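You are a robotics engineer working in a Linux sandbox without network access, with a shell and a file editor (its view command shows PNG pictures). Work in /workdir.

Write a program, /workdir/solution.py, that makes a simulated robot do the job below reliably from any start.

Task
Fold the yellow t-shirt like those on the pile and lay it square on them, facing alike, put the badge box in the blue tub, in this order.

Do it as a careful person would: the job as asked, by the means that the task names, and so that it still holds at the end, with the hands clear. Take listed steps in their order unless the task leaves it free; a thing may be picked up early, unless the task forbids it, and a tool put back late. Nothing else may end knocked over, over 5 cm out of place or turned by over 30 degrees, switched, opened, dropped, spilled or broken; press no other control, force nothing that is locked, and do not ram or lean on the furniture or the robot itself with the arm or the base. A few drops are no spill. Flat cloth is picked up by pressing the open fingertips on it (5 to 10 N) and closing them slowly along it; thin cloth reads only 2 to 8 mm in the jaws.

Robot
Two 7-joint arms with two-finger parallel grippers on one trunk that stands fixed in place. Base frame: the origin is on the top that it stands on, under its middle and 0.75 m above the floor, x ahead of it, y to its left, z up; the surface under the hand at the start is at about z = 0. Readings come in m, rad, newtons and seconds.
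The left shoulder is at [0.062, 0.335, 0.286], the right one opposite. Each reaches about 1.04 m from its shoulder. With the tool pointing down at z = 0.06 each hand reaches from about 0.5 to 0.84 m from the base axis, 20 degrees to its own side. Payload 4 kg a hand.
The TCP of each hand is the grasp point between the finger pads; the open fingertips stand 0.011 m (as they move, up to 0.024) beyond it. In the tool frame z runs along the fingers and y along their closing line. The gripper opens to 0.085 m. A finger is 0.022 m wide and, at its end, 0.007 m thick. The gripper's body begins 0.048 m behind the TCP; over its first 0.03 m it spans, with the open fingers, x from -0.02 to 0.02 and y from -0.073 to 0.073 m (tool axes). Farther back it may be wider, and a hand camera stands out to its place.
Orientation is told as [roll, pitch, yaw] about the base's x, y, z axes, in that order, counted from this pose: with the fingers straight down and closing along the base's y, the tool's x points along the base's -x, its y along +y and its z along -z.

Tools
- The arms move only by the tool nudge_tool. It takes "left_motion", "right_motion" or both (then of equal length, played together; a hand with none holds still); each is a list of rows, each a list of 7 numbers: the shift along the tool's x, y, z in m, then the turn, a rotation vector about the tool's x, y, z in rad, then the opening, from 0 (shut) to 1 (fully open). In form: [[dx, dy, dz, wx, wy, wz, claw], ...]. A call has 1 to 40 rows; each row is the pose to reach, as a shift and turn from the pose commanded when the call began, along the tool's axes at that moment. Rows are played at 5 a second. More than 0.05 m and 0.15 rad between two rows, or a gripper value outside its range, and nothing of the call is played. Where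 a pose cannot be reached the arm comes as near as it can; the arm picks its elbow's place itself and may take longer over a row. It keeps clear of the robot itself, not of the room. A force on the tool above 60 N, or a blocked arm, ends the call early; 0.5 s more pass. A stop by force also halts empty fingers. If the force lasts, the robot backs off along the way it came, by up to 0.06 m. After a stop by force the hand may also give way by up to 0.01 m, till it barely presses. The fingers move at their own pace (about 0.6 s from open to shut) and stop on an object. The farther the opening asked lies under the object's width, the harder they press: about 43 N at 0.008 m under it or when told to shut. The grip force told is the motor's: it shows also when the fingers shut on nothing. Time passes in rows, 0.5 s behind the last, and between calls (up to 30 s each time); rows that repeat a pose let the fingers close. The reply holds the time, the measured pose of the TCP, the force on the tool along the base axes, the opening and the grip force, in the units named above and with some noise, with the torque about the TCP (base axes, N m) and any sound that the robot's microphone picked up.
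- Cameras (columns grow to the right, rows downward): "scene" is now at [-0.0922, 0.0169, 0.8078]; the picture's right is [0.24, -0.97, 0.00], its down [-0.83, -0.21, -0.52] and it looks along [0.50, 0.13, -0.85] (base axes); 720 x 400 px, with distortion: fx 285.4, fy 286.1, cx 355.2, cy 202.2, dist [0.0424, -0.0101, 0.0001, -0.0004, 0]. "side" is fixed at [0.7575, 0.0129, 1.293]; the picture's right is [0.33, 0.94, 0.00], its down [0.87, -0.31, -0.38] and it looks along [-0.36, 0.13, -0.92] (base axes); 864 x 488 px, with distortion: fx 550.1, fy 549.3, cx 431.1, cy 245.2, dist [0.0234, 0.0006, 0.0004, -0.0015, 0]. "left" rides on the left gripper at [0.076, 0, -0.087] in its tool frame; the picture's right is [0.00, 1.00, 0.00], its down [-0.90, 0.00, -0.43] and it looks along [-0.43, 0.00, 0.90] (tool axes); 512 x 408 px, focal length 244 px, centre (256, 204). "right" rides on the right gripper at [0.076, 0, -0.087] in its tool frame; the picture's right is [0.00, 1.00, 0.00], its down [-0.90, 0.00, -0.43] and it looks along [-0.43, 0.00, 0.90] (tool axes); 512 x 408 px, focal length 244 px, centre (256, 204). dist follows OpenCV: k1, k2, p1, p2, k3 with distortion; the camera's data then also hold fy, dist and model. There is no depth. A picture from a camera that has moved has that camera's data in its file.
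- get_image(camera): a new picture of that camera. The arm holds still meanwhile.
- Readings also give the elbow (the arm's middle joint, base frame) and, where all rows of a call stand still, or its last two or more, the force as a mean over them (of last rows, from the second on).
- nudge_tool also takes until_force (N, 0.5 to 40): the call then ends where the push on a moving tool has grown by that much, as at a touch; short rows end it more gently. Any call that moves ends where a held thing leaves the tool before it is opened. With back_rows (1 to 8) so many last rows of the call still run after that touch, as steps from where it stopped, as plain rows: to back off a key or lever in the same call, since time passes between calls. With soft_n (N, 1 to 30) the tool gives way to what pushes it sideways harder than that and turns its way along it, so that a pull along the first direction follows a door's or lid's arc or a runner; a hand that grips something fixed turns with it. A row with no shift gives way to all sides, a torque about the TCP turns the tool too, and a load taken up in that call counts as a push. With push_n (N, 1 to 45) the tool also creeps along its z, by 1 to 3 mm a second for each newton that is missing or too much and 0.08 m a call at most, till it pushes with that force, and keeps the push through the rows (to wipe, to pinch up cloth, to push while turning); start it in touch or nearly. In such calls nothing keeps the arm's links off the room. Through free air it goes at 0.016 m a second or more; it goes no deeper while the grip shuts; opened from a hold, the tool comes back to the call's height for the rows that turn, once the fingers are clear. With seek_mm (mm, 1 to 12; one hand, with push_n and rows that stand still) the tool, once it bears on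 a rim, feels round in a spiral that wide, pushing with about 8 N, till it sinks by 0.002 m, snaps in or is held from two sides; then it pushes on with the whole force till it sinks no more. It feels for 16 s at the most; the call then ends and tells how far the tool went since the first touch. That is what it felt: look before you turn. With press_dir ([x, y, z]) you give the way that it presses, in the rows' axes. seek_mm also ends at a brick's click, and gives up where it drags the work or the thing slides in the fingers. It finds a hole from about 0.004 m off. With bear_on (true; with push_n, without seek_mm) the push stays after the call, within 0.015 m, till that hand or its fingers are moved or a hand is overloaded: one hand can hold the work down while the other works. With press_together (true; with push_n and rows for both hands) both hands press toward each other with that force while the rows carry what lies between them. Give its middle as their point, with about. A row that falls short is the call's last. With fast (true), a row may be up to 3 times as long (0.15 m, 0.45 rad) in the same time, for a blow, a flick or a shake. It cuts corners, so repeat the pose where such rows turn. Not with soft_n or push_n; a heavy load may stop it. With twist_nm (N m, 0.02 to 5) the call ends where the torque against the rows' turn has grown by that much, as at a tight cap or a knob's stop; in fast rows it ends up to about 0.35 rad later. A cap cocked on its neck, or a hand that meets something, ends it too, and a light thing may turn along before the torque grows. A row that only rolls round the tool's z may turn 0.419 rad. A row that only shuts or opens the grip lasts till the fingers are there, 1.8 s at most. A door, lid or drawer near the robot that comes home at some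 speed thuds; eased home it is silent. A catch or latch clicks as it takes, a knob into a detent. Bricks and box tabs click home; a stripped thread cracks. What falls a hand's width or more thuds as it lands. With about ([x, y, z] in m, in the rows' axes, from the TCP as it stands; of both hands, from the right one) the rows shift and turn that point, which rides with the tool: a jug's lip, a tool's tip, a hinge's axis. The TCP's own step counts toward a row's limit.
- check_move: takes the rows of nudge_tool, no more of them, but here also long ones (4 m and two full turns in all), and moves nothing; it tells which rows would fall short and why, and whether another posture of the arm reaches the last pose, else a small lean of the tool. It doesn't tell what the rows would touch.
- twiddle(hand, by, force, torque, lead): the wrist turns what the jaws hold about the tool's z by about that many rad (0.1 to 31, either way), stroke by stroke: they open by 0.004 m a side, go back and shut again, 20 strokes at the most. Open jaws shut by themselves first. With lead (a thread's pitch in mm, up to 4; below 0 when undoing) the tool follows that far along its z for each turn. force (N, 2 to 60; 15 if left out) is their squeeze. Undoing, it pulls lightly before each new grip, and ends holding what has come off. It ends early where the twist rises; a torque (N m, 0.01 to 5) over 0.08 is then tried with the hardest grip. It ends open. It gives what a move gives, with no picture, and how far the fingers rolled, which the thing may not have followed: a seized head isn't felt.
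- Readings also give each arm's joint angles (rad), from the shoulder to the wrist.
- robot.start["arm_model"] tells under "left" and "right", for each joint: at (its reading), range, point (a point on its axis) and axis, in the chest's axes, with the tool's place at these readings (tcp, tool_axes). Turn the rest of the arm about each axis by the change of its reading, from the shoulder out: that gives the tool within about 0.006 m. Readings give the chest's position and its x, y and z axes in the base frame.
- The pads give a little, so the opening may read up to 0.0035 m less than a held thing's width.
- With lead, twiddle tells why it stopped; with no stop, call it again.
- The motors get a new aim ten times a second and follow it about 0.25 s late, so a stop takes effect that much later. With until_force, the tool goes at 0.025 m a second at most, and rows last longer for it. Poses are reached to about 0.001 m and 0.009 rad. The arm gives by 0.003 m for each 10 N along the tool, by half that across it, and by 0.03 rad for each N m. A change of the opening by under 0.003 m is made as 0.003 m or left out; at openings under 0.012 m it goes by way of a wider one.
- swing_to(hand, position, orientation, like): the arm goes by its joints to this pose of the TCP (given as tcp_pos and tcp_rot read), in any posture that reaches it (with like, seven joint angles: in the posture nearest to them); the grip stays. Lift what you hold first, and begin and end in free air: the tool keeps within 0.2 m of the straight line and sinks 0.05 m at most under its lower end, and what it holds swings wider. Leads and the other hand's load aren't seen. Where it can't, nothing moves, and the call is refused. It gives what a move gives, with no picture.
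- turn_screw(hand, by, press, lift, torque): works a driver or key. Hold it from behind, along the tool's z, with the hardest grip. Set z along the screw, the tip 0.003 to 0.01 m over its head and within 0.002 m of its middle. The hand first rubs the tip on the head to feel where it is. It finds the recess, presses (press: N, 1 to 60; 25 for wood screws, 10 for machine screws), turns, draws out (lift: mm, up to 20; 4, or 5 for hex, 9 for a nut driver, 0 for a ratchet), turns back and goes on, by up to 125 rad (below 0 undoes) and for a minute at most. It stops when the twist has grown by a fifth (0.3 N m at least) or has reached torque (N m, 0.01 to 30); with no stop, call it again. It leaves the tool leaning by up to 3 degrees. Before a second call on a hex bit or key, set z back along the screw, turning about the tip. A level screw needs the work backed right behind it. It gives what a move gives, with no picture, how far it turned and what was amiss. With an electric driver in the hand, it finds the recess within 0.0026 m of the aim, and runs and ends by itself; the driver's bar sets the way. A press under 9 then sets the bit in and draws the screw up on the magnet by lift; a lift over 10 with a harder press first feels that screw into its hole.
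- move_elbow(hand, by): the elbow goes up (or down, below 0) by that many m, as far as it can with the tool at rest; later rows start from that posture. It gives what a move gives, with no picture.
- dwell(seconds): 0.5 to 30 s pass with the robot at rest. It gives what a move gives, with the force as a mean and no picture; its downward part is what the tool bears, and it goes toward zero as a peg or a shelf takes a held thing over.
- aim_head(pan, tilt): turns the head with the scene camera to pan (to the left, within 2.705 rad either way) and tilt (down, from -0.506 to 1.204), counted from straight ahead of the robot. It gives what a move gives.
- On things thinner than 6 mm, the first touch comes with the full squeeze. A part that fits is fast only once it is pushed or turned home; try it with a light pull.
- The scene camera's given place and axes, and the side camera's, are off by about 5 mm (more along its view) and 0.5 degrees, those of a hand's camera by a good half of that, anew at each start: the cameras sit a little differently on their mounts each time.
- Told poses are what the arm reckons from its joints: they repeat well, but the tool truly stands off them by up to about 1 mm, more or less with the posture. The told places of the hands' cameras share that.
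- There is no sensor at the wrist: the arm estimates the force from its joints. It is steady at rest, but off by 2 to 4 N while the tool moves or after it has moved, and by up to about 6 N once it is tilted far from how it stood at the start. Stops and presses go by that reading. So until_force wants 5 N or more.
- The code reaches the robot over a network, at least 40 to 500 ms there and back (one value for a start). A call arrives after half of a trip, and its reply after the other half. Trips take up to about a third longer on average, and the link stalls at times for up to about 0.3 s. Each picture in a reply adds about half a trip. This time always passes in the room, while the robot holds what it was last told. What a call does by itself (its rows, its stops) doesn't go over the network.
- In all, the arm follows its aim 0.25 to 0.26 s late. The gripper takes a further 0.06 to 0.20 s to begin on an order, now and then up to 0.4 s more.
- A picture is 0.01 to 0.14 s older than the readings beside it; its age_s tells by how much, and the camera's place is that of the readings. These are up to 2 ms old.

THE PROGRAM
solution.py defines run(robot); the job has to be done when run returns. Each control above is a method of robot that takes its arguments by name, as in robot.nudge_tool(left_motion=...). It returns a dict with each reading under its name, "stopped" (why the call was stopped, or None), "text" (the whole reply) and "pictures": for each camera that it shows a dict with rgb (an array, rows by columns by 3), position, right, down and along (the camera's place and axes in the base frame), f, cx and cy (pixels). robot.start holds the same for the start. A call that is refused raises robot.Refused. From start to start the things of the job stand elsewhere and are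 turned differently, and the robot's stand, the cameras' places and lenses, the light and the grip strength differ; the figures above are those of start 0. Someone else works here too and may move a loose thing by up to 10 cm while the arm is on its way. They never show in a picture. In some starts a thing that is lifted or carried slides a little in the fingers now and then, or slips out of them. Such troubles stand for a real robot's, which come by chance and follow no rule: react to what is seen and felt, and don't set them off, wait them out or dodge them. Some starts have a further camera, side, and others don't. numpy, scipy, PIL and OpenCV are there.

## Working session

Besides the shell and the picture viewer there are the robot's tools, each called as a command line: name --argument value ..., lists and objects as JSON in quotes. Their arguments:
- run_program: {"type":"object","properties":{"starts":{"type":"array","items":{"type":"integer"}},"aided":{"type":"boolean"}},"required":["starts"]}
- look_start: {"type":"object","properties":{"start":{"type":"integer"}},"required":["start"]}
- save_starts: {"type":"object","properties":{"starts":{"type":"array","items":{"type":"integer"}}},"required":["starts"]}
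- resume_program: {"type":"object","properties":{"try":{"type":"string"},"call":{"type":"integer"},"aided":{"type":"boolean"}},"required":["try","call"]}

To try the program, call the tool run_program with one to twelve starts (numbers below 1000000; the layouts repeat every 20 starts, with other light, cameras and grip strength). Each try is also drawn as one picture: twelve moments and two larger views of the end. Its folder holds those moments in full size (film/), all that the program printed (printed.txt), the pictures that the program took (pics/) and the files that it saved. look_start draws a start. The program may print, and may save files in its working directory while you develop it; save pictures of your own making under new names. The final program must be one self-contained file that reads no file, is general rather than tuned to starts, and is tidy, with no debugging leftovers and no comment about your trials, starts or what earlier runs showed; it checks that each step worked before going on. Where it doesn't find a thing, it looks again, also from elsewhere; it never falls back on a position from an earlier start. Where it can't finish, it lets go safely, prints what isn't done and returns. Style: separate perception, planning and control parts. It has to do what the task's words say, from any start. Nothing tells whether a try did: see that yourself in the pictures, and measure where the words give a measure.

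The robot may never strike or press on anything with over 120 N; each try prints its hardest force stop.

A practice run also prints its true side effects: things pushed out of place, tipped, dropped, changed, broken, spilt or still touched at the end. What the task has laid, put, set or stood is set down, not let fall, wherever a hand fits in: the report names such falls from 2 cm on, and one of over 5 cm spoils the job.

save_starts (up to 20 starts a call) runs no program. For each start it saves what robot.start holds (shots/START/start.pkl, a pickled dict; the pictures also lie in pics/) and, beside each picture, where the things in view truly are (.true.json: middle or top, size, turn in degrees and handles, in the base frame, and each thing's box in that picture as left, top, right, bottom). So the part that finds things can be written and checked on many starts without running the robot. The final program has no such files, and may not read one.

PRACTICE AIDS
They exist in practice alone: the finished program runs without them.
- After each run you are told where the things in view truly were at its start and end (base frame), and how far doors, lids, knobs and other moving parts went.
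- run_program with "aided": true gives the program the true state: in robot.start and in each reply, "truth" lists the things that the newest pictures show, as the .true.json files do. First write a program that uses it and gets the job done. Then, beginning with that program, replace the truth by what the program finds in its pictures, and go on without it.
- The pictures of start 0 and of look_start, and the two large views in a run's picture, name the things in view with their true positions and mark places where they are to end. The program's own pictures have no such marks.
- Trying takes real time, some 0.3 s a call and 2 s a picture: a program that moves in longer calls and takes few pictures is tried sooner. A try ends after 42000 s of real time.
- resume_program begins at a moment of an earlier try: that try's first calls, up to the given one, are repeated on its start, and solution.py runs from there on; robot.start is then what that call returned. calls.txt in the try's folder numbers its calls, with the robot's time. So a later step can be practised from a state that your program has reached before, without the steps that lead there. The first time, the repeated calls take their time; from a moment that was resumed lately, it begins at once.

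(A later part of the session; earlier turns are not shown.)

```bash
cd /workdir; cat sim/world.py
```

```text
"""local stand-in for the robot and its room"""
import numpy as np,pickle,json,cv2,os,copy,time
from scipy.spatial.transform import Rotation as Rot
import cloth as C,render as RD
from kin import Arm
R0=np.diag([-1.,1,-1]); HS=('left','right'); DT=.02
def tipz(w): return float(np.interp(w,[.013,.029,.042,.059,.072,.085],[.024,.0236,.022,.019,.0157,.011]))
def Rz(a): c,s=np.cos(a),np.sin(a); return np.array([[c,-s,0],[s,c,0],[0,0,1]])
def segdist(a,b,c,d):
    u,v,m=b-a,d-c,a-c; uu,vv,x,y,z=u@u+1e-9,v@v+1e-9,u@v,u@m,v@m
    s=np.clip((x*z-y*vv)/(uu*vv-x*x+1e-12),0,1); t=np.clip((x*s+z)/vv,0,1); s=np.clip((x*t-y)/uu,0,1)
    return np.linalg.norm(m+u*s-v*t)
class Thing:
    def __init__(s,t,mat):
        s.c=np.array(t.get('centre',t.get('top')),float); sz=t['size']; s.s=np.array([sz[0],sz[1],sz[2] if len(sz)>2 else .035])/2; s.yaw=np.radians(t['yaw']); s.mat=mat
        if 'top' in t: s.c[2]=.0175
        s.c0=s.c.copy(); s.yaw0=s.yaw
    def local(s,p): return (p-s.c)@Rz(s.yaw)
    def walls(s):
        R=Rz(s.yaw); a,b,c=s.s
        return [(s.c+R@np.array(o),R,np.array(z)) for o,z in(((a,0,0),(.002,b,c)),((-a,0,0),(.002,b,c)),((0,b,0),(a,.002,c)),((0,-b,0),(a,.002,c)),((0,0,.002-c),(a,b,.002)))]
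class Hand:
    def __init__(s,start,h):
        s.arm=Arm(start,h); s.q=s.arm.q0.copy(); s.w=s.aim_w=.085; s.reset(); s.F=np.zeros(3); s.att=np.zeros(0,int); s.loc=np.zeros((0,3)); s.side=np.zeros(0); s.stop_w=0; s.thing=None; s.shut=False
    def reset(s):
        s.p,s.R,P,_=s.arm.fk(s.q); s.J=P[[1,3,5]]; s.cmd=(s.p.copy(),s.R.copy()); s.hist=[s.pack(s.p,s.R,s.J)]*20
    def pack(s,p,R,J): return np.vstack([p,R,J])
    def caps(s):
        t=tipz(s.w); y=s.w/2+.0035; L=[]
        for g in(1,-1): L+=[(x,g*y,t-.004,x,g*y,t-.04,.004) for x in(.007,-.007)]+[(0,g*(y+.012),t-.045,0,g*(.03+s.w*.35),-.075,.012)]
        L+=[(0,0,-.088,0,0,-.15,.038),(.065,-.035,-.112,.065,.035,-.112,.016),(0,0,-.16,0,0,-.31,.043)]; L=np.array(L)
        A=np.vstack([s.p+L[:,:3]@s.R.T,s.J[1],s.J[0],s.J[0]*[1,1,0]]); B=np.vstack([s.p+L[:,3:6]@s.R.T,s.J[2],s.J[1],s.J[0]])
        return A,B,np.r_[L[:,6],.045,.048,.048]
class Robot:
    class Refused(Exception): pass
    def __init__(s,n,out=None,verbose=True,layers=9,**par):
        s.rng=np.random.default_rng(n); s.n=n; s.out=out; s.verbose=verbose; s.layers=layers; s.par=par; C.params(**par); s.calls=0; s.warned=set(); s.film=[]; s.warnings=[]
        s.base=pickle.load(open(f'/workdir/shots/{n%20}/start.pkl','rb')); tr={}
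        for cam in('scene','left','right','side'):
            for t in json.load(open(f'/workdir/shots/{n%20}/pics/000_{cam}.true.json'))['things']:
                tr[t['name']+('2' if t['name'].startswith('folded') and t['centre'][2]<.025 else '')]=t
        pl=tr.get('folded yellow t-shirt') or tr.get('folded yellow t-shirt2') or dict(centre=[.376,.732,.035],size=[.286,.372,.02],yaw=92); tr['folded yellow t-shirt']=pl
        tr.setdefault('shirt board',dict(centre=[*pl['centre'][:2],.003],size=[.32,.39,.006],yaw=91)); tr.setdefault('helper tray',dict(centre=[*tr['badge box']['centre'][:2],.005],size=[.105,.085,.009],yaw=tr['badge box']['yaw']))
        s.th={k:Thing(tr[nm],m) for k,nm,m in(('basket','shirt basket',5),('board','shirt board',6),('pile','folded yellow t-shirt',12),('box','badge box',7),('tub','fair tub',8),('tray','helper tray',9))}
        p=s.th['pile']; p.c[2]=.0255; p.s[2]=.0195; p.c0=p.c.copy()
        s.h={h:Hand(s.base,h) for h in HS}; s.t=0; s.head=list(s.base['head pan, tilt']); s.quiet=0; s.awake=0; s.prev=None
        s.err={c:(s.rng.normal(0,k*.003,3),Rot.from_rotvec(s.rng.normal(0,k*.005,3)).as_matrix()) for c,k in(('scene',1),('left',.55),('right',.55))}
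        s.heap(); s.start=s.reply(); s.start['arm_model']=s.base['arm_model']; s.start['pictures']={c:s.picture(c) for c in('scene','left','right')}
    def heap(s):
        f=f'/workdir/sim/heaps/{s.n%40}.npy'; b=s.th['basket']
        if not os.path.exists(f):
            r=np.random.default_rng(s.n%40); k=r.integers(C.N); C.POS[:,:2]=(C.UV-C.UV[k])@Rz(r.random()*6.3)[:2,:2]; C.POS[:,2]=.8+r.random(C.N)*.003; C.DV[:]=0
            C.BC[0,:3]=[0,0,-.02]; C.BX[0,0]=1; C.BY[0,1]=1; C.BS[0,:3]=[2,2,.02]; C.CNT[:5]=0,0,0,1,1; C.AI[:3]=k; C.AW[0]=[1,0,0,1]; C.AT[0]=C.POS[k]; C.AV[0]=0; C.frames(400); C.AV[0,2]=-.25*C.H
            for i in range(900):
                if C.AT[0,2]<.1: C.CNT[4]=0
                C.frames(1); d=np.hypot(C.POS[:,0],C.POS[:,1]); C.POS[:,:2]*=np.where(d>.095,1-np.minimum(d-.095,.001)/np.maximum(d,.01),1)[:,None]
            os.makedirs('/workdir/sim/heaps',exist_ok=True); np.save(f,C.POS)
        C.POS[:]=np.load(f); C.POS[:,:2]+=b.c[:2]; C.POS[:,2]+=.003; C.DV[:]=0; C.HELD[:]=0; C.CNT[4]=0
    def warn(s,key,*a):
        if (s.calls,key) not in s.warned:
            s.warned.add((s.calls,key)); m=f'!! [{s.calls}] t={s.t:.1f} {key} '+' '.join(map(str,a)); s.warnings.append(m)
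            if s.verbose: print(m)
    def support(s,p):
        z=0
        for k in('board','pile'):
            t=s.th[k]
            if (abs(t.local(p)[:2])<t.s[:2]-(.004 if k=='board' else 0)).all(): z=max(z,t.c[2]+t.s[2])
        return z
    def grip(s,H,w0):
        t=tipz(H.w)
        if H.w>w0+1e-6 and H.w>H.stop_w+.003:
            H.att=H.att[:0]; H.loc=H.loc[:0]; H.side=H.side[:0]; H.stop_w=0; H.shut=False
            if H.thing:
                T=s.th[H.thing[0]]; floor=T.s[2]+(.004 if H.thing[0]=='box' else 0)
                if T.c[2]-floor>.012: s.warn('drop',H.thing[0],round(T.c[2]-floor,3))
                T.c[2]=floor; H.thing=None
        if H.w>=w0 or H.shut: return
        for k in('box','basket','tray'):
            T=s.th[k]; l=T.local(H.p); y=abs(H.R[:,1]@Rz(T.yaw)); ax=int(y[:2].argmax()); low=l[2]-t
            if k=='box': hit=(abs(l[:2])<T.s[:2]).all() and low<T.s[2]-.003 and H.w<2*T.s[ax]; wd=2*T.s[ax]-.003
            else: hit=abs(abs(l[ax])-T.s[ax])<.03 and abs(l[1-ax])<T.s[1-ax] and low<T.s[2]-.003 and H.w<.008 and H.R[2,2]<-.8; wd=.004
            if hit:
                T.c+=Rz(T.yaw)[:,ax]*(l[ax] if k=='box' else l[ax]-np.sign(l[ax])*T.s[ax]); H.thing=(k,(T.c-H.p)@H.R,Rz(T.yaw)[:,0]@H.R); H.stop_w=wd; H.shut=True; return
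        if np.abs(C.POS[:,:3]-H.p).max(1).min()>.08: return
        L=(C.samples()-H.p)@H.R; new=[]
        if H.w<.011:
            k=np.where((abs(L[:,0])<.012)&(L[:,2]<t+.001)&(L[:,2]>t-.037)&(abs(L[:,1])<.009))[0]; H.shut=True
            if len(k) or len(H.att): H.stop_w=float(np.clip(.002+len(k)*.00005,.002,.009))
            new=[(i,0) for i in k]; L[:,1]*=.4
        else:
            for g in(1,-1):
                tip=H.p+H.R@np.array([0,g*(H.w/2+.0035),t]); z=min((tip+H.R[:,0]*x)[2] for x in(.011,-.011))
                if z-s.support(tip)<.005 and not (H.side==g).any():
                    new+=[(i,g) for i in np.where((abs(L[:,0])<.012)&(L[:,2]>t-.008)&(L[:,2]<t+.012)&(abs(L[:,1]*g-H.w/2-.0035)<.005))[0]]
            if new and s.layers<9:
                new.sort(key=lambda e:L[e[0],2]); seeds=[]; keep=[]
                for i,g in new:
                    mine=[j for j,f in seeds if f==g]
                    if any(np.linalg.norm(C.SUV[i]-C.SUV[j])<.03 for j in mine): keep.append((i,g))
                    elif len(mine)<s.layers: seeds.append((i,g)); keep.append((i,g))
                new=keep
        for i,g in new:
            if len(H.att)<60 and (not len(H.att) or np.linalg.norm(C.SUV[H.att]-C.SUV[i],axis=1).min()>.013):
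                H.att=np.r_[H.att,i]; H.side=np.r_[H.side,g]; H.loc=np.vstack([H.loc,L[i]-[0,g*H.w/2,t]])
    def tick(s):
        s.t+=DT; caps=[]
        for h,H in s.h.items():
            M=np.mean(H.hist[-20:-5],0); U,_,Vt=np.linalg.svd(M[1:4]); H.R=U@Vt; H.p=M[0].copy(); H.J=M[4:]; w0=H.w
            H.w=float(np.clip(max(H.aim_w,H.stop_w),H.w-.0025,H.w+.0025)); H.F=np.zeros(3)
            if H.p[2]<.11:
                tips=[H.p+H.R@np.array([x,g*(H.w/2+.0035),tipz(H.w)]) for x in(.011,-.011) for g in(1,-1)]
                B=s.th['board']
                for p in tips:
                    l=B.local(p); d=B.s[:2]-abs(l[:2])
                    if p[2]<.005 and 0<d.min()<.004: ax=int(d.argmin()); sh=-Rz(B.yaw)[:,ax]*np.sign(l[ax])*d.min(); B.c+=sh; s.th['pile'].c+=sh
                d=max(s.support(p)-p[2] for p in tips)
                if H.thing: T=s.th[H.thing[0]]; d=max(d,T.s[2]+(.004 if H.thing[0]=='box' else 0)-(H.p+H.R@H.thing[1])[2])
                if d>0: H.p[2]+=d; H.F[2]=d*3300
                if d>.01: s.warn('press',h,round(d*3300))
            s.grip(H,w0); caps.append(H.caps())
            if H.thing: T=s.th[H.thing[0]]; T.c=H.p+H.R@H.thing[1]; x=H.R@H.thing[2]; T.yaw=np.arctan2(x[1],x[0])
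        caps.append((np.array([[0,0,0.]]),np.array([[-.14,0,.8]]),np.array([.025])))
        bk=s.th['basket']; Q=bk.c+np.array([[1,1,0],[1,-1,0],[-1,-1,0],[-1,1,0]])*bk.s@Rz(bk.yaw).T
        for z in(-.018,.002,.022): caps.append((Q+[0,0,z],np.roll(Q,1,0)+[0,0,z],np.full(4,.008)))
        A,B,R=(np.concatenate(x) for x in zip(*caps)); s.cap=(A,B,R)
        if s.prev is None: s.prev=(A,B)
        held=sum(len(H.att) for H in s.h.values()); moving=max(abs(A-s.prev[0]).max(),abs(B-s.prev[1]).max())>1e-5
        if moving and round(s.t/DT)%10==0: s.check(A,B,R)
        near=any(np.abs(C.POS[:,:3]-H.p).max(1).min()<.075 for H in s.h.values()) or (moving and s.th['board'].c[1]!=getattr(s,'by',0) and C.POS[:,1].max()>s.th['board'].c[1]-.2); s.by=s.th['board'].c[1]
        if held or near: s.quiet=0
        if s.quiet<25:
            n=len(R); K=5*C.SUB; C.CA[:n,:3]=s.prev[0]; C.CB[:n,:3]=s.prev[1]; C.CAV[:n,:3]=(A-s.prev[0])/K; C.CBV[:n,:3]=(B-s.prev[1])/K; C.CR[:n]=R+.001; C.CMU[:n]=.5; C.CNT[2]=n; C.CSKIP[:]=0
            for j,H in enumerate(s.h.values()):
                if len(H.att): C.CSKIP[[12*j+i for i in(0,1,3,4)]]=1
            bx=[((.3475,.24,-.02),0,(.3975,.68,.02)),((.3475,1.43,-.02),0,(.6,.5,.02))]+[(T.c,T.yaw,T.s) for k,T in s.th.items() if k not in('basket','tray')]
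            for k,(c,a,z) in enumerate(bx): C.BV[k,:3]=(c-C.BC[k,:3])/K if k in(2,3) and abs(c-C.BC[k,:3]).max()<.01 else 0; C.BC[k,:3]=c; C.BX[k,:2]=np.cos(a),np.sin(a); C.BY[k,:2]=-np.sin(a),np.cos(a); C.BS[k,:3]=z
            C.CNT[3]=len(bx); C.HELD[:]=0; n=0
            for H in s.h.values():
                m=len(H.att)
                if m:
                    tg=H.p+(H.loc+np.c_[0*H.side,H.side*H.w/2,0*H.side+tipz(H.w)])@H.R.T; old=getattr(H,'tg',np.zeros((0,3))); cur=C.samples(H.att); cur[:len(old)]=old[:m]; H.tg=tg
                    W=C.SW[H.att]; C.AI[n*3:(n+m)*3]=C.SI[H.att].ravel(); C.AW[n:n+m]=np.c_[W,1/(W*W).sum(1)]; C.AT[n:n+m,:3]=cur; C.AV[n:n+m,:3]=(tg-cur)/K; C.HELD[C.SI[H.att][W>0]]=1; H.sl=slice(n,n+m); n+=m
                    if not H.shut:
                        k=np.abs(C.POS[:,:3]-H.p+[0,0,.02]).max(1)<H.w/2; C.DV[k&(C.HELD==0),2]+=2e-5
                else: H.tg=np.zeros((0,3))
            C.CNT[4]=n; C.AF[:n]=0; x0=C.POS.copy(); C.frames(5); s.awake+=DT
            for H in s.h.values():
                if len(H.att): H.F=H.F-C.AF[H.sl,:3].sum(0)/K*C.MASS/C.HH
            s.quiet=s.quiet+1 if np.percentile(np.abs(C.POS-x0).max(1),98)/DT<.03 else 0
            for k in('box','tub'):
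                T=s.th[k]
                if round(s.t/DT)%10==0 and (abs(T.local(C.POS[:,:3]))<T.s+.003).all(1).any(): s.warn('cloth touches',k)
        s.prev=(A,B)
    def check(s,A,B,R):
        for i in(0,3,2,5,6,7,8,9,10):
            for j in(12,15,14,17,18,19,20,21,22,23,24):
                d=segdist(A[i],B[i],A[j],B[j])-R[i]-R[j]
                if d<.02: s.warn('self',i,j,round(d,3))
        for o in(0,12):
            for i in(0,3,6,7,8,9):
                for j in(11+12-o,24,11+o):
                    if segdist(A[o+i],B[o+i],A[j],B[j])-R[o+i]-R[j]<.02: s.warn('self',o+i,j)
            for i in(2,5,6,7,8,9):
                for p in(A[o+i],B[o+i],(A[o+i]+B[o+i])/2):
                    if p[2]-R[o+i]<s.support(p)+.003: s.warn('link low',o+i,p.round(3))
            H=s.h[HS[o//12]]
            for i in range(9):
                for k in('box','tub','basket'):
                    T=s.th[k]
                    for p in(A[o+i],B[o+i]):
                        l=abs(T.local(p))-T.s-R[o+i]
                        if (l<0).all() and not(H.thing and H.thing[0]==k) and (k=='box' or l[:2].max()>-2*R[o+i]): s.warn('hand touches',k,o+i)
    def idle(s,T):
        for _ in range(int(round(T/DT))):
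            for H in s.h.values(): H.hist=H.hist[-19:]+[H.hist[-1]]
            s.tick()
    def reply(s,stopped=None):
        r={'stopped':stopped,'text':stopped or '','t':round(s.t,1),'pictures':{},'chest position':s.base['chest position'],'chest axes':s.base['chest axes'],'head pan, tilt':list(s.head)}
        for h,H in s.h.items():
            r.update({h+'_tcp_pos':H.p.round(4).tolist(),h+'_tcp_rot':Rot.from_matrix(H.R@R0).as_euler('xyz').round(3).tolist(),h+'_force':(H.F+s.rng.normal(0,.6,3)).round(1).tolist(),h+'_width':round(H.w,4),h+'_joint angles':H.q.round(3).tolist(),h+'_elbow':H.J[1].tolist(),h+'_grip_force':40. if H.aim_w<=H.stop_w else 0.})
        return r
    def nudge_tool(s,left_motion=None,right_motion=None,fast=False,until_force=None,push_n=None):
        s.calls+=1; rows={h:np.array(m,float) for h,m in zip(HS,(left_motion,right_motion)) if m is not None}; n=len(next(iter(rows.values())))
        for h,M in rows.items():
            Q=np.vstack([np.zeros(7),M]); r=Rot.from_rotvec(Q[:,3:6]); d=(r[:-1].inv()*r[1:]).as_rotvec(); k=3 if fast else 1
            if len(M)!=n or n>40 or np.linalg.norm(np.diff(Q[:,:3],axis=0),axis=1).max()>.05*k or np.linalg.norm(d,axis=1).max()>.15*k or M[:,6].min()<0 or M[:,6].max()>1: raise s.Refused(f'bad rows {h}')
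        s.idle(.14); base={h:s.h[h].cmd for h in rows}; stopped=None; short=False; F0={h:s.h[h].F.copy() for h in rows}; creep={h:0 for h in rows}
        for i in range(n):
            goal={}; T=10
            for h,M in rows.items():
                H=s.h[h]; p,R=base[h]; P=p+R@M[i,:3]+R[:,2]*creep[h]; Q=R@Rot.from_rotvec(M[i,3:6]).as_matrix(); q,e,a=H.arm.ik(P,Q,H.q,30); x,Y,J,_=H.arm.fk(q)
                if e>.003 or a>.02: s.warn('SHORT',h,i,P.round(3),round(e,3),q.round(2)); short=True; P,Q=x,Y
                T=max(T,int(abs(q-H.q).max()/(2.6 if fast else 1.3)/DT))
                if until_force: T=max(T,int(np.linalg.norm(P-H.cmd[0])/.025/DT))
                if np.linalg.norm(P-H.cmd[0])<1e-3 and M[i,6]*.085<H.aim_w-.003: T=max(T,int((H.w-M[i,6]*.085)/.0025)+25)
                if push_n: creep[h]+=float(np.clip((push_n-H.F[2])*.0003,-.002,.0032))
                H.q=q; goal[h]=(H.hist[-1],H.pack(P,Q,J[[1,3,5]])); H.cmd=(P,Q); H.aim_w=M[i,6]*.085
            for k in range(T):
                for h,H in s.h.items(): H.hist=H.hist[-19:]+[goal[h][0]+(goal[h][1]-goal[h][0])*(k+1)/T if h in goal else H.hist[-1]]
                s.tick()
                if until_force and any(np.linalg.norm(s.h[h].F-F0[h])>until_force for h in rows):
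                    stopped='force'
                    for h in rows: H=s.h[h]; H.hist=[H.pack(H.p-[0,0,H.F[2]/3300],H.R,H.J)]*20; H.cmd=(H.hist[0][0].copy(),H.R.copy())
                    break
            if s.out and s.dense and i%s.dense==s.dense-1: s.snap(f'{s.calls}.{i}')
            if stopped or short: break
        s.idle(.5); r=s.reply(stopped); s.idle(.14); s.snap(str(s.calls)); return r
    dense=0
    def swing_to(s,hand,position,orientation,like=None):
        s.calls+=1; H=s.h[hand]; R=Rot.from_euler('xyz',orientation).as_matrix()@R0; q,e,a=H.arm.ik(np.array(position),R,np.array(like if like is not None else H.q,float),300)
        if e>.003 or a>.02: raise s.Refused('no posture')
        q0=H.q.copy()
        for k in range(1,61): H.q=q0+(q-q0)*k/60; H.reset(); s.tick()
        s.t+=6; return s.reply()
    def dwell(s,seconds): s.calls+=1; s.idle(seconds+.6); return s.reply()
    def aim_head(s,pan,tilt): s.calls+=1; s.head=[pan,tilt]; s.idle(1.4); return s.reply()
    def get_image(s,camera):
        s.calls+=1; s.idle(.06); p=s.picture(camera); s.idle(.14)
        if s.out: cv2.imwrite(f'{s.out}/{s.calls:03d}_{camera}.png',p['rgb'][...,::-1]); json.dump({k:np.array(v).tolist() for k,v in p.items() if k!='rgb'},open(f'{s.out}/{s.calls:03d}_{camera}.json','w'))
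        return {'stopped':None,'text':'','pictures':{camera:p}}
    def parts(s,arms=True):
        L=[RD.cloth_part()]
        for k,T in s.th.items():
            for b in(T.walls() if k in('basket','tub') else[(T.c,Rz(T.yaw),T.s)]): L.append((*RD.box(*b),T.mat,None))
        T=s.th['pile']; q=np.array([[-1,-1],[1,-1],[1,1],[-1,1]])*T.s[:2]
        L.append((T.c+np.c_[q*[1,-1],np.full(4,T.s[2]+2e-4)]@Rz(T.yaw).T,np.tile([0,0,1.],(4,1)),np.array([[0,1,2],[0,2,3]]),1,q+[0,.186])); L.append((*RD.box(np.array([.07,.6,.002]),np.eye(3),(.1,.2,.002)),11,None))
        for H in s.h.values():
            A,B,R=H.caps()
            for i in range(12 if arms else 8):
                if i!=7: L.append((*RD.capsule(A[i],B[i],R[i]),4 if i<7 else 3,None))
        return L
    def picture(s,cam):
        b=s.base['pictures'][cam]
        if cam=='scene':
            a,t=s.head; al=Rz(a)@[np.cos(t),0,-np.sin(t)]; rt=Rz(a)@[0,-1,0]; dn=np.cross(al,rt); o=np.array([-.16,0,.875])+.0935*al-.025*dn
        else:
            H=s.h[cam]; o=H.p+H.R@[.076,0,-.087]; rt=H.R[:,1]; al=H.R@[-.4305,0,.9026]; dn=np.cross(al,rt)
        p=dict(position=o,right=rt,down=dn,along=al,f=b['f'],cx=b['cx'],cy=b['cy'],age_s=.05); d,E=s.err[cam]
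        p['rgb']=RD.render({**p,'position':o+d,'right':E@rt,'down':E@dn,'along':E@al},b['rgb'].shape[1::-1],s.parts(),s.rng); return p
    def view(s,top=False,size=(480,360)):
        cam=RD.lookat(np.array([.39,.26,2.5]),(.4,.26,0),size[0]*1.8,size) if top else RD.lookat(np.array([1.75,-.35,1.05]),(.4,.25,.3),size[0]*1.05,size)
        return RD.render(cam,size,s.parts(not top))[...,::-1].copy()
    def snap(s,label):
        if s.out: im=np.vstack([s.view(),s.view(True)[30:330]]); cv2.putText(im,f'{s.n}: {label} t={s.t:.0f}',(4,16),0,.6,(0,255,0),2); cv2.imwrite(f'{s.out}/f{s.calls:03d}_{int(s.t*10):05d}.jpg',im)
    def save(s,f):
        d={k:v for k,v in s.__dict__.items() if k not in('out','verbose')}; pickle.dump((d,C.POS.copy(),C.DV.copy()),open(f,'wb'))
    def load(s,f):
        d,C.POS[:],C.DV[:]=pickle.load(open(f,'rb')); s.__dict__.update(d); s.start={**s.start,**s.reply()}
    def held_uv(s,h): H=s.h[h]; return C.SUV[H.att].round(2)
    def point(s,u,v): return C.samples([int(np.argmin(np.hypot(*(C.SUV-[u,v]).T)))])[0]
```

```bash
cd /workdir; cat sim/cloth.py; cat sim/x2.py sim/x4.py sim/x3.py; cat sim/render.py
```

```text
"""local stand-in cloth: small-step position based dynamics"""
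import numpy as np,cv2
from scipy.spatial import Delaunay
from jit import jit,I,F,V
HALF=[(0,.03),(.04,.024),(.074,0),(.201,.055),(.367,.174),(.275,.298),(.24,.281),(.232,.45),(.228,.675)]
OUT=np.array(HALF+[(-u,v) for u,v in HALF[:0:-1]])
def mesh(s):
    B=[]
    for a,b in zip(OUT,np.roll(OUT,-1,0)):
        n=max(1,round(np.linalg.norm(b-a)/s)); B+=[a+(b-a)*k/n for k in range(n)]
    c=(OUT*1000).astype(np.float32); rng=np.random.default_rng(0)
    for j,v in enumerate(np.arange(0,.7,s*.866)):
        for u in np.arange(-20,21)*s+j%2*s/2:
            if cv2.pointPolygonTest(c,(u*1000,v*1000),True)>550*s: B.append(np.array([u,v])+rng.normal(0,.06*s,2))
    U=np.array(B); T=Delaunay(U).simplices
    ar=lambda t:((U[t[1]]-U[t[0]])[0]*(U[t[2]]-U[t[0]])[1]-(U[t[1]]-U[t[0]])[1]*(U[t[2]]-U[t[0]])[0])/2
    T=np.array([t if ar(t)>0 else t[::-1] for t in T if abs(ar(t))>1e-6 and cv2.pointPolygonTest(c,tuple(U[t].mean(0)*1000),True)>.5])
    ed={}
    for t in T:
        for k in range(3): ed.setdefault(tuple(sorted((t[k],t[k-1]))),[]).append(t[k-2])
    return U,T,ed
SP=.022; UV,TRI,_ed=mesh(SP); N=len(UV); NT=len(TRI); NE=len(_ed)
H=.0004; HH=H*H; SUB=10; GH=H*H*9.81; TH=.003; MASS=.15/N
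def coloured(L):
    L=list(L); out=[]
    while L:
        used=set(); rest=[]
        for e in L:
            if used&set(e): rest.append(e)
            else: out.append(e); used|=set(e)
        L=rest
    return out
EDG=np.array(coloured(sorted(_ed,key=lambda e:np.random.default_rng(e[0]*7919+e[1]).random())))
POS=V(N); PRE=V(N); DV=V(N); ACC=V(N); MOV=V(N); HELD=I(N); RUV=V(N); RUV[:,:2]=UV
E0=I(NE); E1=I(NE); EL=F(NE); E0[:],E1[:]=EDG.T; EL[:]=np.linalg.norm(UV[E0]-UV[E1],axis=1)
T0=I(NT); T1=I(NT); T2=I(NT); T0[:],T1[:],T2[:]=TRI.T
_b=[(e[0],e[1],*o) for e,o in _ed.items() if len(o)==2]; NB=len(_b); BI=I(NB*4); BI[:]=np.ravel(_b); BW=V(NB)
for k,q in enumerate(_b):
    x=UV[list(q)]; cr=lambda a,b:abs(a[0]*b[1]-a[1]*b[0]); cot=lambda a,b:a@b/cr(a,b)
    e0,e1,e2,e3,e4=x[1]-x[0],x[2]-x[0],x[3]-x[0],x[2]-x[1],x[3]-x[1]
    c1,c2,c3,c4=cot(e0,e1),cot(e0,e2),cot(-e0,e3),cot(-e0,e4)
    BW[k]=np.array([c3+c4,c1+c2,-c1-c3,-c2-c4])*np.sqrt(1/((cr(e0,e1)+cr(e0,e2))/2))
AREA=.365/N
PAR=F(16); CNT=I(16)   # PAR: 0 bend,1 mu cloth,2 mu table,3 damping,4 compression,5 max speed^2 ; CNT: 0 self,1 obstacle,2 caps,3 boxes,4 attach,5 frames
def params(lb=.012,mu=.7,mut=.7,damp=1.5,comp=.01): PAR[:5]=[lb**3*9.81/AREA*HH,mu,mut,1-damp*H,comp]
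params()
UP=V(4); UP[0,2]=1; UP[1,:3]=[1,1,1]; UP[2,:3]=[1,37,1369]
MC=12000; CI=I(MC*4); CW=V(MC); CN=V(MC)
OI=I(MC*2); OW=V(MC); ON=V(MC); OV=V(MC); OD=F(MC)
CA=V(64); CB=V(64); CAV=V(64); CBV=V(64); CR=F(64); CMU=F(64); CSKIP=I(64)
BC=V(16); BX=V(16); BY=V(16); BS=V(16); BV=V(16)
AI=I(3000); AW=V(1000); AT=V(1000); AV=V(1000); AF=V(1000)
EYE=V(4); EYE[:]=np.eye(4)
HEAD=I(8192); NEXT=I(N); CAP=25*GH
@jit
def rebuild():
    for i in range(8192): HEAD[i]=-1
    lo=POS[0]; hi=lo
    for i in range(N):
        p=POS[i]; lo=min(lo,p); hi=max(hi,p)
        k=int(dot(floor(p*30.0),UP[2]))&8191; NEXT[i]=HEAD[k]; HEAD[k]=i; ACC[i]=0.0-UP[0]*GH
    BS[15]=lo; BC[15]=hi
    n=0
    for t in range(NT):
        i0=T0[t]; i1=T1[t]; i2=T2[t]
        a=POS[i0]; b=POS[i1]; c=POS[i2]
        lo=min(a,min(b,c))-0.006; hi=max(a,max(b,c))+0.006
        b=b-a; c=c-a; m=cross(b,c); q=dot(m,m)
        if q<2e-9: continue
        gb=cross(c,m); gb=gb/q; gc=cross(m,b); gc=gc/q; m=m/sqrt(q)
        f=floor(lo*30.0); k0=int(dot(f,UP[2])); f=floor(hi*30.0)-f
        nx=int(X(f))+1; ny=int(Y(f))*37+1; nz=int(Z(f))*1369+1
        for kz in range(0,nz,1369):
            for ky in range(0,ny,37):
                for kx in range(nx):
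                    j=HEAD[(k0+kx+ky+kz)&8191]
                    while j>=0:
                        p=POS[j]
                        if inside(p,lo,hi) and j!=i0 and j!=i1 and j!=i2:
                            p=p-a; u=dot(p,gb); v=dot(p,gc); d=dot(p,m)
                            if min(min(u,v),1.0-u-v)>-0.08 and abs(d)<0.006 and n<MC and HELD[j]+HELD[i0]+HELD[i1]+HELD[i2]<2:
                                k=n*4; CI[k]=j; CI[k+1]=i0; CI[k+2]=i1; CI[k+3]=i2
                                w=1.0-u-v
                                CW[n]=EYE[0]*w+EYE[1]*u+EYE[2]*v+EYE[3]/(1.0+u*u+v*v+w*w)
                                if d>0.0: CN[n]=m
                                else: CN[n]=-m
                                n+=1
                        j=NEXT[j]
    CNT[0]=n
@jit
def obstacles():
    for k in range(NB):
        j=k*4; i0=BI[j]; i1=BI[j+1]; i2=BI[j+2]; i3=BI[j+3]; w=BW[k]
        a=POS[i0]+DV[i0]*25.0
        c=(POS[i1]+DV[i1]*25.0-a)*Y(w)+(POS[i2]+DV[i2]*25.0-a)*Z(w)+(POS[i3]+DV[i3]*25.0-a)*W(w); c=c*PAR[0]
        ACC[i0]-=c*X(w); ACC[i1]-=c*Y(w); ACC[i2]-=c*Z(w); ACC[i3]-=c*W(w)
    n=0
    for k in range(CNT[3]):
        a=BX[k]; b=BY[k]; s=BS[k]
        for i in range(N):
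            p=POS[i]-BC[k]; z=Z(p)-Z(s)
            if z>0.008: continue
            u=dot(p,a); v=dot(p,b); x=abs(u)-X(s); y=abs(v)-Y(s)
            if max(x,y)>0.008 or z<-0.06 or n>=MC: continue
            m=a*(max(x,0.0)*u/abs(u))+b*(max(y,0.0)*v/abs(v))+UP[0]*max(z,0.0); d=sqrt(dot(m,m))
            if d>1e-5: m=m/d
            elif z>max(x,y): m=UP[0]; d=z
            elif x>y: m=a*(u/abs(u)); d=x
            else: m=b*(v/abs(v)); d=y
            j=n*2; OI[j]=i; OI[j+1]=i; OW[n]=EYE[0]+EYE[2]+EYE[3]*PAR[2]; ON[n]=m; OV[n]=BV[k]; OD[n]=dot(m,POS[i])-d+0.001; n+=1
    for k in range(CNT[2]):
        a=CA[k]; b=CB[k]; r=CR[k]; lo=min(a,b)-r-0.025; hi=max(a,b)+r+0.025
        CA[k]=a+CAV[k]*10.0; CB[k]=b+CBV[k]*10.0
        p=max(lo-BC[15],BS[15]-hi)
        if max(X(p),max(Y(p),Z(p)))>0.0: continue
        b=b-a; bb=dot(b,b)+1e-9
        for e in range(NE):
            i0=E0[e]; p=POS[i0]
            if inside(p,lo,hi):
                i1=E1[e]
                if CSKIP[k]>0 and HELD[i0]+HELD[i1]>0: continue
                c=POS[i1]-p; m=p-a; cc=dot(c,c)+1e-9; x=dot(c,b); y=dot(c,m); z=dot(b,m)
                u=min(1.0,max(0.0,(x*z-y*bb)/(cc*bb-x*x+1e-12)))
                v=min(1.0,max(0.0,(x*u+z)/bb)); u=min(1.0,max(0.0,(x*v-y)/cc))
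                m=m+c*u-b*v; d=sqrt(dot(m,m))+1e-7
                if d<r+0.005 and n<MC:
                    m=m/d; j=n*2; OI[j]=i0; OI[j+1]=i1; w=1.0-u
                    OW[n]=EYE[0]*w+EYE[1]*u+EYE[2]/(u*u+w*w)+EYE[3]*CMU[k]; ON[n]=m; OV[n]=CAV[k]*(1.0-v)+CBV[k]*v; OD[n]=dot(m,p+c*u)+min(r-d,0.0005); n+=1
    CNT[1]=n
@jit
def steps():
    for s in range(SUB):
        for i in range(N):
            p=POS[i]; PRE[i]=p; POS[i]=p+min(0.0012,max(-0.0012,DV[i]))*PAR[3]+ACC[i]
        for e in range(NE):
            i=E0[e]; j=E1[e]; a=POS[i]; b=POS[j]; d=b-a; q=0.5-0.5*EL[e]/sqrt(dot(d,d)+1e-10)
            q=max(q,max(q,-0.5)*PAR[4]); d=d*q; POS[i]=a+d; POS[j]=b-d
        for k in range(CNT[0]):
            e=k*4; i=CI[e]; j=CI[e+1]; i1=CI[e+2]; i2=CI[e+3]; w=CW[k]; m=CN[k]
            p=POS[i]; a=POS[j]-p; b=POS[i1]-p; c=POS[i2]-p
            d=a*X(w)+b*Y(w)+c*Z(w); q=TH+dot(d,m)
            if q>0.0:
                q=min(q,CAP); p=PRE[i]
                d=d-((PRE[j]-p)*X(w)+(PRE[i1]-p)*Y(w)+(PRE[i2]-p)*Z(w)); d=d-m*dot(d,m)
                d=(m*q+d*min(1.0,PAR[1]*q*rsqrt(dot(d,d)+1e-20)))*W(w)
                POS[i]+=d; POS[j]-=d*X(w); POS[i1]-=d*Y(w); POS[i2]-=d*Z(w)
        for k in range(CNT[1]):
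            e=k*2; i=OI[e]; j=OI[e+1]; w=OW[k]; m=ON[k]; c=OV[k]; q=OD[k]+dot(c,m); OD[k]=q
            p=POS[i]*X(w)+POS[j]*Y(w); q=q-dot(p,m)
            if q>0.0:
                d=PRE[i]*X(w)+PRE[j]*Y(w)-p+c; d=d-m*dot(d,m)
                d=(m*q+d*min(1.0,W(w)*q*rsqrt(dot(d,d)+1e-20)))*Z(w)
                POS[i]+=d*X(w); POS[j]+=d*Y(w)
        for k in range(CNT[4]):
            e=k*3; i=AI[e]; j=AI[e+1]; i1=AI[e+2]; w=AW[k]; p=AT[k]+AV[k]; AT[k]=p
            d=(p-POS[i]*X(w)-POS[j]*Y(w)-POS[i1]*Z(w))*W(w); AF[k]+=d
            POS[i]+=d*X(w); POS[j]+=d*Y(w); POS[i1]+=d*Z(w)
        for i in range(N): DV[i]=POS[i]-PRE[i]
    # viscosity along the mesh takes out the ringing
    for e in range(NE):
        i=E0[e]; j=E1[e]; d=(DV[j]-DV[i])*0.02; DV[i]+=d; DV[j]-=d
def frames(n):
    for _ in range(n): rebuild(); obstacles(); steps()
# material sample points (for grips)
_w=np.array([[4,1,1],[1,4,1],[1,1,4],[2,2,2],[3,3,0],[0,3,3],[3,0,3]])/6
SI=np.vstack([np.repeat(TRI,len(_w),0),np.repeat(np.arange(N),3).reshape(-1,3)]); SW=np.vstack([np.tile(_w,(NT,1)),np.tile([1.,0,0],(N,1))])
_,_k=np.unique(np.round((UV[SI]*SW[...,None]).sum(1),5),axis=0,return_index=True); SI,SW=SI[_k],SW[_k]; SUV=(UV[SI]*SW[...,None]).sum(1)
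def samples(k=slice(None)): return np.einsum('ij,ijk->ik',SW[k],POS[:,:3][SI[k]])
def vertex(u,v): return int(np.argmin(np.hypot(UV[:,0]-u,UV[:,1]-v)))
if __name__=='__main__':
    import time
    print(N,NT,NE,NB,len(SI))
    BC[0,:3]=[0,0,-.02]; BX[0,0]=1; BY[0,1]=1; BS[0,:3]=[2,2,.02]; CNT[3]=1
    POS[:,:2]=UV; POS[:,2]=.8+np.random.rand(N)*1e-3; k=vertex(.228,.675); AI[:3]=k; AW[0]=[1,0,0,1]; AT[0]=POS[k]; CNT[4]=1
    for it in range(8):
        if it==5: CNT[4]=0
        t=time.time(); frames(250); print(round(time.time()-t,3),CNT[:2],POS[:,:3].min(0),POS[:,:3].max(0),np.abs(DV).max()/H,np.abs(DV).mean()/H)
    # cantilever check
    for lb in(.008,.012,.02):
        params(lb=lb,damp=8); POS[:,:2]=UV; POS[:,2]=.5; DV[:]=0; ks=np.where(UV[:,1]<.675-.06)[0]; ks=ks[UV[ks,1]>.5]; fx=np.where(UV[:,1]<.5)[0]
        for _ in range(400): frames(1); POS[ks,:2]=UV[ks]; POS[ks,2]=.5; DV[ks]=0; POS[fx,:2]=UV[fx]; POS[fx,2]=.5; DV[fx]=0
        print(lb,POS[vertex(0,.675)])
from lab import *
ims=[]
for lb in map(float,sys.argv[1:]):
    r,g=fresh(0,lb=lb); xc,y0=.375,-.24; flat(r,xc,y0,True)
    hem=np.array([xc+.143,y0+.675-.016]); sho=np.array([xc+.143,y0+.03+.02])
    pinch(g,{'left':(hem,0),'right':(sho,0)})
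    print(r.held_uv('left').mean(0),r.held_uv('right').mean(0))
    yl,yr=hem[1]+.002,sho[1]-.002; x0=.24
    W=lambda x,z,az=None:{h:pose(h,(x,y,z),azimuth=az and -az*SIDE[h]) for h,y in(('left',yl),('right',yr))}
    g.move(W(.46,.15,90),{**W(x0+.224,.52),'ease':True}); g.wait(1); ims.append(front(r,t=f'{lb}'))
    w=.286-.025
    g.move(W(x0-.01,w,60),speed=.2); ims.append(top(r))
    g.move(W(x0+.14,w-.12,80),W(x0+w,.02,90),W(x0+w+.005,.008,90),speed=.2)
    g.move({h:g.shifted(h,gap=.04) for h in HANDS},{h:g.shifted(h,(0,0,.1),.04) for h in HANDS}); ims.append(top(r))
    E=edges(0); print(lb,E,E[1]-E[0]); r.save(f'/tmp/strip{lb}.pkl')
    xm=E[:,0].mean(); ys=r.point(.12,.025)[1]
    az=pinch(g,{'left':((xm-.12,ys+.02),90),'right':((xm+.12,ys+.02),90)})
    def T(c,z,th,az=None): 
        d=direction(th)*.122; return {'left':pose('left',(*(c-d),z)),'right':pose('right',(*(c+d),z))}
    c=np.array([xm,ys+.02]); r.th['board'].c[1]-=.1; r.th['pile'].c[1]-=.1; yp=r.th['pile'].c[1]
    g.move(T(c+[0,.08],.15,0),T(c+[0,.3],.4,-45),T(c+[0,.55],.66,-90),T(np.array([.3,.5]),.74,-90),T(np.array([.26,yp]),.72,-90),speed=.25); g.wait(1); ims.append(both(r)[:400])
    g.move(T(np.array([.57,yp]),.045+.35,-90),speed=.2); ims.append(both(r)[:400])
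    g.move(T(np.array([.39,yp]),.045+.2,-90),T(np.array([.22,yp]),.075,-90),T(np.array([.21,yp]),.06,-90),speed=.2)
    g.move({h:g.shifted(h,gap=.04) for h in HANDS},{h:g.shifted(h,(0,0,.1),.04) for h in HANDS}); ims.append(top(r,(.38,yp),.6)); print(edges(0),edges(1))
show(ims,6,330)
from lab import *
def vtop(u): return np.interp(u,[.074,.201,.367],[0,.055,.174])
def go(lb,su,up):
    ims=[]; r,g=fresh(0,lb=lb); r.th['basket'].c[:2]=.4,-.8; r.idle(.1)
    # flat, collar away from the robot
    s=1 if up else -1; C.POS[:,0]=.70-C.UV[:,1]; C.POS[:,1]=.05-s*C.UV[:,0]; C.POS[:,2]=.001; C.POS[:,0]=np.maximum(C.POS[:,0],.24-C.POS[:,0]); C.POS[C.UV[:,1]>.58,2]=.005; C.DV[:]=0; r.quiet=0
    v=vtop(su)+.012
    pinch(g,{h:((.70-v,.05+SIDE[h]*su),0) for h in HANDS},gap=.04)
    W=lambda x,z,az=None:{h:pose(h,(x,.05+SIDE[h]*(su+.002),z),azimuth=az and -az*SIDE[h]) for h in HANDS}
    d=1 if up else -1; xf=.24 if up else .6; w=.375-v-.035
    g.move(W(.55,.2),{**W(.45,.66),'ease':True}); g.move({**W(xf+d*.3,.675-v-.01),'ease':True},speed=.2); g.wait(1); ims.append(look(r,(-2,0,.4),(.5,.05,.4),.95,t=f'{lb} {su} {up}'))
    g.move(W(xf-d*.01,w),speed=.2)
    g.move(W(xf+d*.17,w-.15),W(xf+d*(w+.01),.02),W(xf+d*(w+.02),.008),speed=.2)
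    g.move({h:g.shifted(h,gap=.04) for h in HANDS},{h:g.shifted(h,(0,0,.1),.04) for h in HANDS}); ims.append(top(r,(.42,.05),.8))
    print(lb,su,up,'hem',[round(float(d*(r.point(u,.675)-r.point(u,.1))[0]),3) for u in(-.143,0,.143)]); r.save(f'/tmp/half{lb}_{su}_{up}.pkl')
    return ims
par(go,[(lb,su,up) for lb in(.01,.018) for su in(.15,.2,.24) for up in(1,0)],6,330)
from lab import *
def go(lb):
    ims=[]; r,g=resume(f'/tmp/strip{lb}.pkl'); E=edges(0); xn,xf=E[:,2]; ys=r.point(0,.362)[1]
    g.move({'left':pose('left',(xf,ys+.2,.12),.05),'right':pose('right',(xn,ys-.1,.12),.05)})
    az=pinch(g,{'right':((xn+.016,ys),90),'left':((xf-.016,ys),90)}); half=(xf-xn)/2-.016
    def T(c,z,th): 
        d=direction(th)*half; return {'left':pose('left',(*(c+d),z)),'right':pose('right',(*(c-d),z))}
    c=np.array([(xn+xf)/2,ys]); r.th['board'].c[1]-=.22; r.th['pile'].c[1]-=.22; r.th['tray'].c[0]=r.th['box'].c[0]=.7
    # collar on the right: after a quarter turn to the left the collar half would face +x, so turn the pile instead for this trial
    g.move({**T(c,.42,0),'ease':True},speed=.25); g.wait(1); ims+=[look(r,(0,-2,.2),(*c,.22),t=f'{lb}'),look(r,(2,0,.2),(*c,.22))]
    g.move({**T(c-[0,.33],.385,0),'ease':True},speed=.15); g.wait(.5)
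    g.move(T(c-[0,.1],.14,0),speed=.2); ims.append(look(r,(2,0,.3),(c[0],c[1]-.15,.15)))
    g.move(T(c+[0,.03],.02,0),T(c+[0,.04],.012,0),speed=.15)
    g.move({h:g.shifted(h,gap=.04) for h in HANDS},{h:g.shifted(h,(0,0,.1),.04) for h in HANDS}); ims.append(top(r,(c[0],c[1]-.15),.6)); print(lb,np.ptp(edges(0),axis=0),np.ptp(edges(1),axis=0),C.POS[:,2].max())
    return ims
par(go,[(.008,),(.012,),(.016,),(.022,)],4,440)
import numpy as np,cv2
from jit import jit,I,F,V
import cloth as C
MV=20000; MT=30000
SV=V(MV); SA=V(MV); ST=I(MT*3); SM=F(MT); PX=V(900*700); ZB=F(900*700); RC=I(4); EYE=C.EYE
@jit
def raster():
    w=RC[0]; h=RC[1]
    for t in range(RC[2]):
        k=t*3; a=SV[ST[k]]; b=SV[ST[k+1]]; c=SV[ST[k+2]]
        if min(Z(a),min(Z(b),Z(c)))<=0.0: continue
        lo=min(a,min(b,c)); hi=max(a,max(b,c)); b=b-a; c=c-a; d=X(b)*Y(c)-Y(b)*X(c)
        if abs(d)<1e-6: continue
        p=SA[ST[k]]; q=SA[ST[k+1]]-p; r=SA[ST[k+2]]-p; m=SM[t]
        if m==1.0 and d<0.0: m=2.0
        d=1.0/d
        for y in range(max(0,int(Y(lo))),min(h,int(Y(hi))+1)):
            fy=float(y)-Y(a)
            for x in range(max(0,int(X(lo))),min(w,int(X(hi))+1)):
                fx=float(x)-X(a); u=(fx*Y(c)-fy*X(c))*d; v=(X(b)*fy-Y(b)*fx)*d
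                if min(min(u,v),1.0-u-v)>=-1e-4:
                    z=Z(a)+u*Z(b)+v*Z(c); j=y*w+x
                    if z>ZB[j]: ZB[j]=z; PX[j]=(p+q*u+r*v)/z+EYE[3]*m
YEL=np.array([150,108,22.])
def texture():
    T=np.tile(YEL,(700,1600,1)).astype(np.uint8); dark=tuple(map(float,YEL*.6))
    for o in(400,1200):
        pl=lambda P:cv2.polylines(T,[np.int32(np.array(P)*1000+[o,0])],False,dark,2)
        for s in(1,-1): pl([(s*.201,.055),(s*.205,.2),(s*.24,.281)]); pl([(s*.355,.165),(s*.263,.29)])
        pl([(-.23,.66),(.23,.66)])
    cv2.ellipse(T,(400,0),(92,95),0,0,180,dark,2); cv2.ellipse(T,(400,0),(72,75),0,0,180,dark,2)
    ink=(62,45,62); cv2.putText(T,'Hallo!',(332,185),2,1.5,ink,7)
    for k in range(4): cv2.putText(T,'B',(334+k*34,228),2,1.3,ink,5)
    for k,c in enumerate([(30,25,20),(150,25,15),(175,170,160)]): cv2.rectangle(T,(335+k*43,243),(378+k*43,254),c,-1)
    return T
TEX=texture()
COL=np.array([[0,0,0],[0,0,0],[0,0,0],[150,148,148],[16,15,15],[95,95,95],[150,115,80],[165,25,25],[15,55,125],[150,148,145],[168,160,166],[25,25,30],YEL*.85],np.float32)
_th=np.arange(10)*np.pi/5; _ring=np.array([(-1,.01),(-.7,.7),(0,1),(0,1),(.7,.7),(1,.01)])
_ct=np.array([t for i in range(5) for j in range(10) for t in((i*10+j,i*10+(j+1)%10,i*10+10+j),(i*10+10+j,i*10+(j+1)%10,i*10+10+(j+1)%10))])
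def capsule(a,b,r):
    d=b-a+1e-9; d/=np.linalg.norm(d); u=np.cross(d,[.3,.5,.81]); u/=np.linalg.norm(u); v=np.cross(d,u)
    n=(_ring[:,0,None,None]*d+_ring[:,1,None,None]*(np.cos(_th)[:,None]*u+np.sin(_th)[:,None]*v)).reshape(-1,3)
    return np.repeat([a,b],30,0)+r*n,n,_ct
def box(c,R,s):
    P=[];Nn=[];T=[]
    for k in range(3):
        for g in(1,-1):
            i,j=(k+1)%3,(k+2)%3; o=len(P)
            for a,b in((-1,-1),(1,-1),(1,1),(-1,1)): P.append(c+R[:,k]*g*s[k]+R[:,i]*a*s[i]+R[:,j]*b*s[j]); Nn.append(R[:,k]*g)
            T+=[(o,o+1,o+2),(o,o+2,o+3)]
    return np.array(P),np.array(Nn),np.array(T)
LIGHT=np.array([-.3,.25,.92])
def render(cam,size,parts,rng=None):
    """parts: (points, normals, triangles, material, uv or None)"""
    w,h=size; A=np.array([cam['right'],cam['down'],cam['along']]); o=np.array(cam['position']); f=cam['f']; fy=cam.get('fy',f)
    x=((np.arange(w)-cam['cx'])/f).astype(np.float32)[None]; y=((np.arange(h)-cam['cy'])/fy).astype(np.float32)[:,None]
    D=[x*float(A[0,k])+y*float(A[1,k])+float(A[2,k]) for k in range(3)]; iz=np.maximum(-D[2]/float(o[2]),1e-3); gx=o[0]+D[0]/iz; gy=o[1]+D[1]/iz
    on=(gx>-.05)&(gx<.745)&(gy>-.44)&(gy<.92); Z=ZB[:w*h].reshape(h,w); Z[:]=np.where(on,iz,1e-3); G=PX[:w*h].reshape(h,w,4); G[:]=[0,0,1,0]; G[...,3]=on*10
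    nv=nt=0
    for P,Nn,T,m,uv in parts:
        Q=(P-o)@A.T; z=np.where(Q[:,2]>.015,1/np.maximum(Q[:,2],.015),-1); n=len(P)
        SV[nv:nv+n,:3]=np.c_[f*Q[:,0]*z+cam['cx'],fy*Q[:,1]*z+cam['cy'],z]
        Nn=Nn*-np.sign(((P-o)*Nn).sum(1))[:,None]
        SA[nv:nv+n,:3]=np.c_[np.zeros((n,2)) if uv is None else uv,.72+.36*Nn@LIGHT]*z[:,None]
        ST[nt*3:(nt+len(T))*3]=(T+nv).ravel(); SM[nt:nt+len(T)]=m; nv+=n; nt+=len(T)
    RC[:3]=w,h,nt; raster()
    m=np.rint(G[...,3]).astype(int); im=COL[m]; im[m==0]=[112,98,84]
    u=np.where(m==2,1200-G[...,0]*1000,400+G[...,0]*1000); tx=cv2.remap(TEX,u.astype(np.float32),(G[...,1]*1000).astype(np.float32),cv2.INTER_LINEAR,borderMode=cv2.BORDER_REPLICATE)
    k=(m==1)|(m==2); im[k]=tx[k]; d=1/np.maximum(Z,.4); ao=1-.3*np.clip((d-cv2.GaussianBlur(d,(0,0),2.5))/.004,0,1)
    im*=(G[...,2]*ao)[...,None]; im=cv2.GaussianBlur(im,(0,0),.7)
    if rng is not None: im+=rng.standard_normal(im.shape,np.float32)*2.5
    return np.clip(im,0,255).astype(np.uint8)
def cloth_part(P=None):
    P=C.POS[:,:3].astype(float) if P is None else P; fn=np.cross(P[C.T1]-P[C.T0],P[C.T2]-P[C.T0]); n=np.zeros_like(P)
    for k in(C.T0,C.T1,C.T2): np.add.at(n,k,fn)
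    return P,n/(np.linalg.norm(n,axis=1)[:,None]+1e-12),C.TRI,1,C.UV
def lookat(o,t,f,size):
    a=np.array(t,float)-o; a/=np.linalg.norm(a); r=np.cross(a,[1e-4,0,1]); r/=np.linalg.norm(r)
    return dict(position=list(o),right=r,down=np.cross(a,r),along=a,f=f,cx=size[0]/2,cy=size[1]/2)
```

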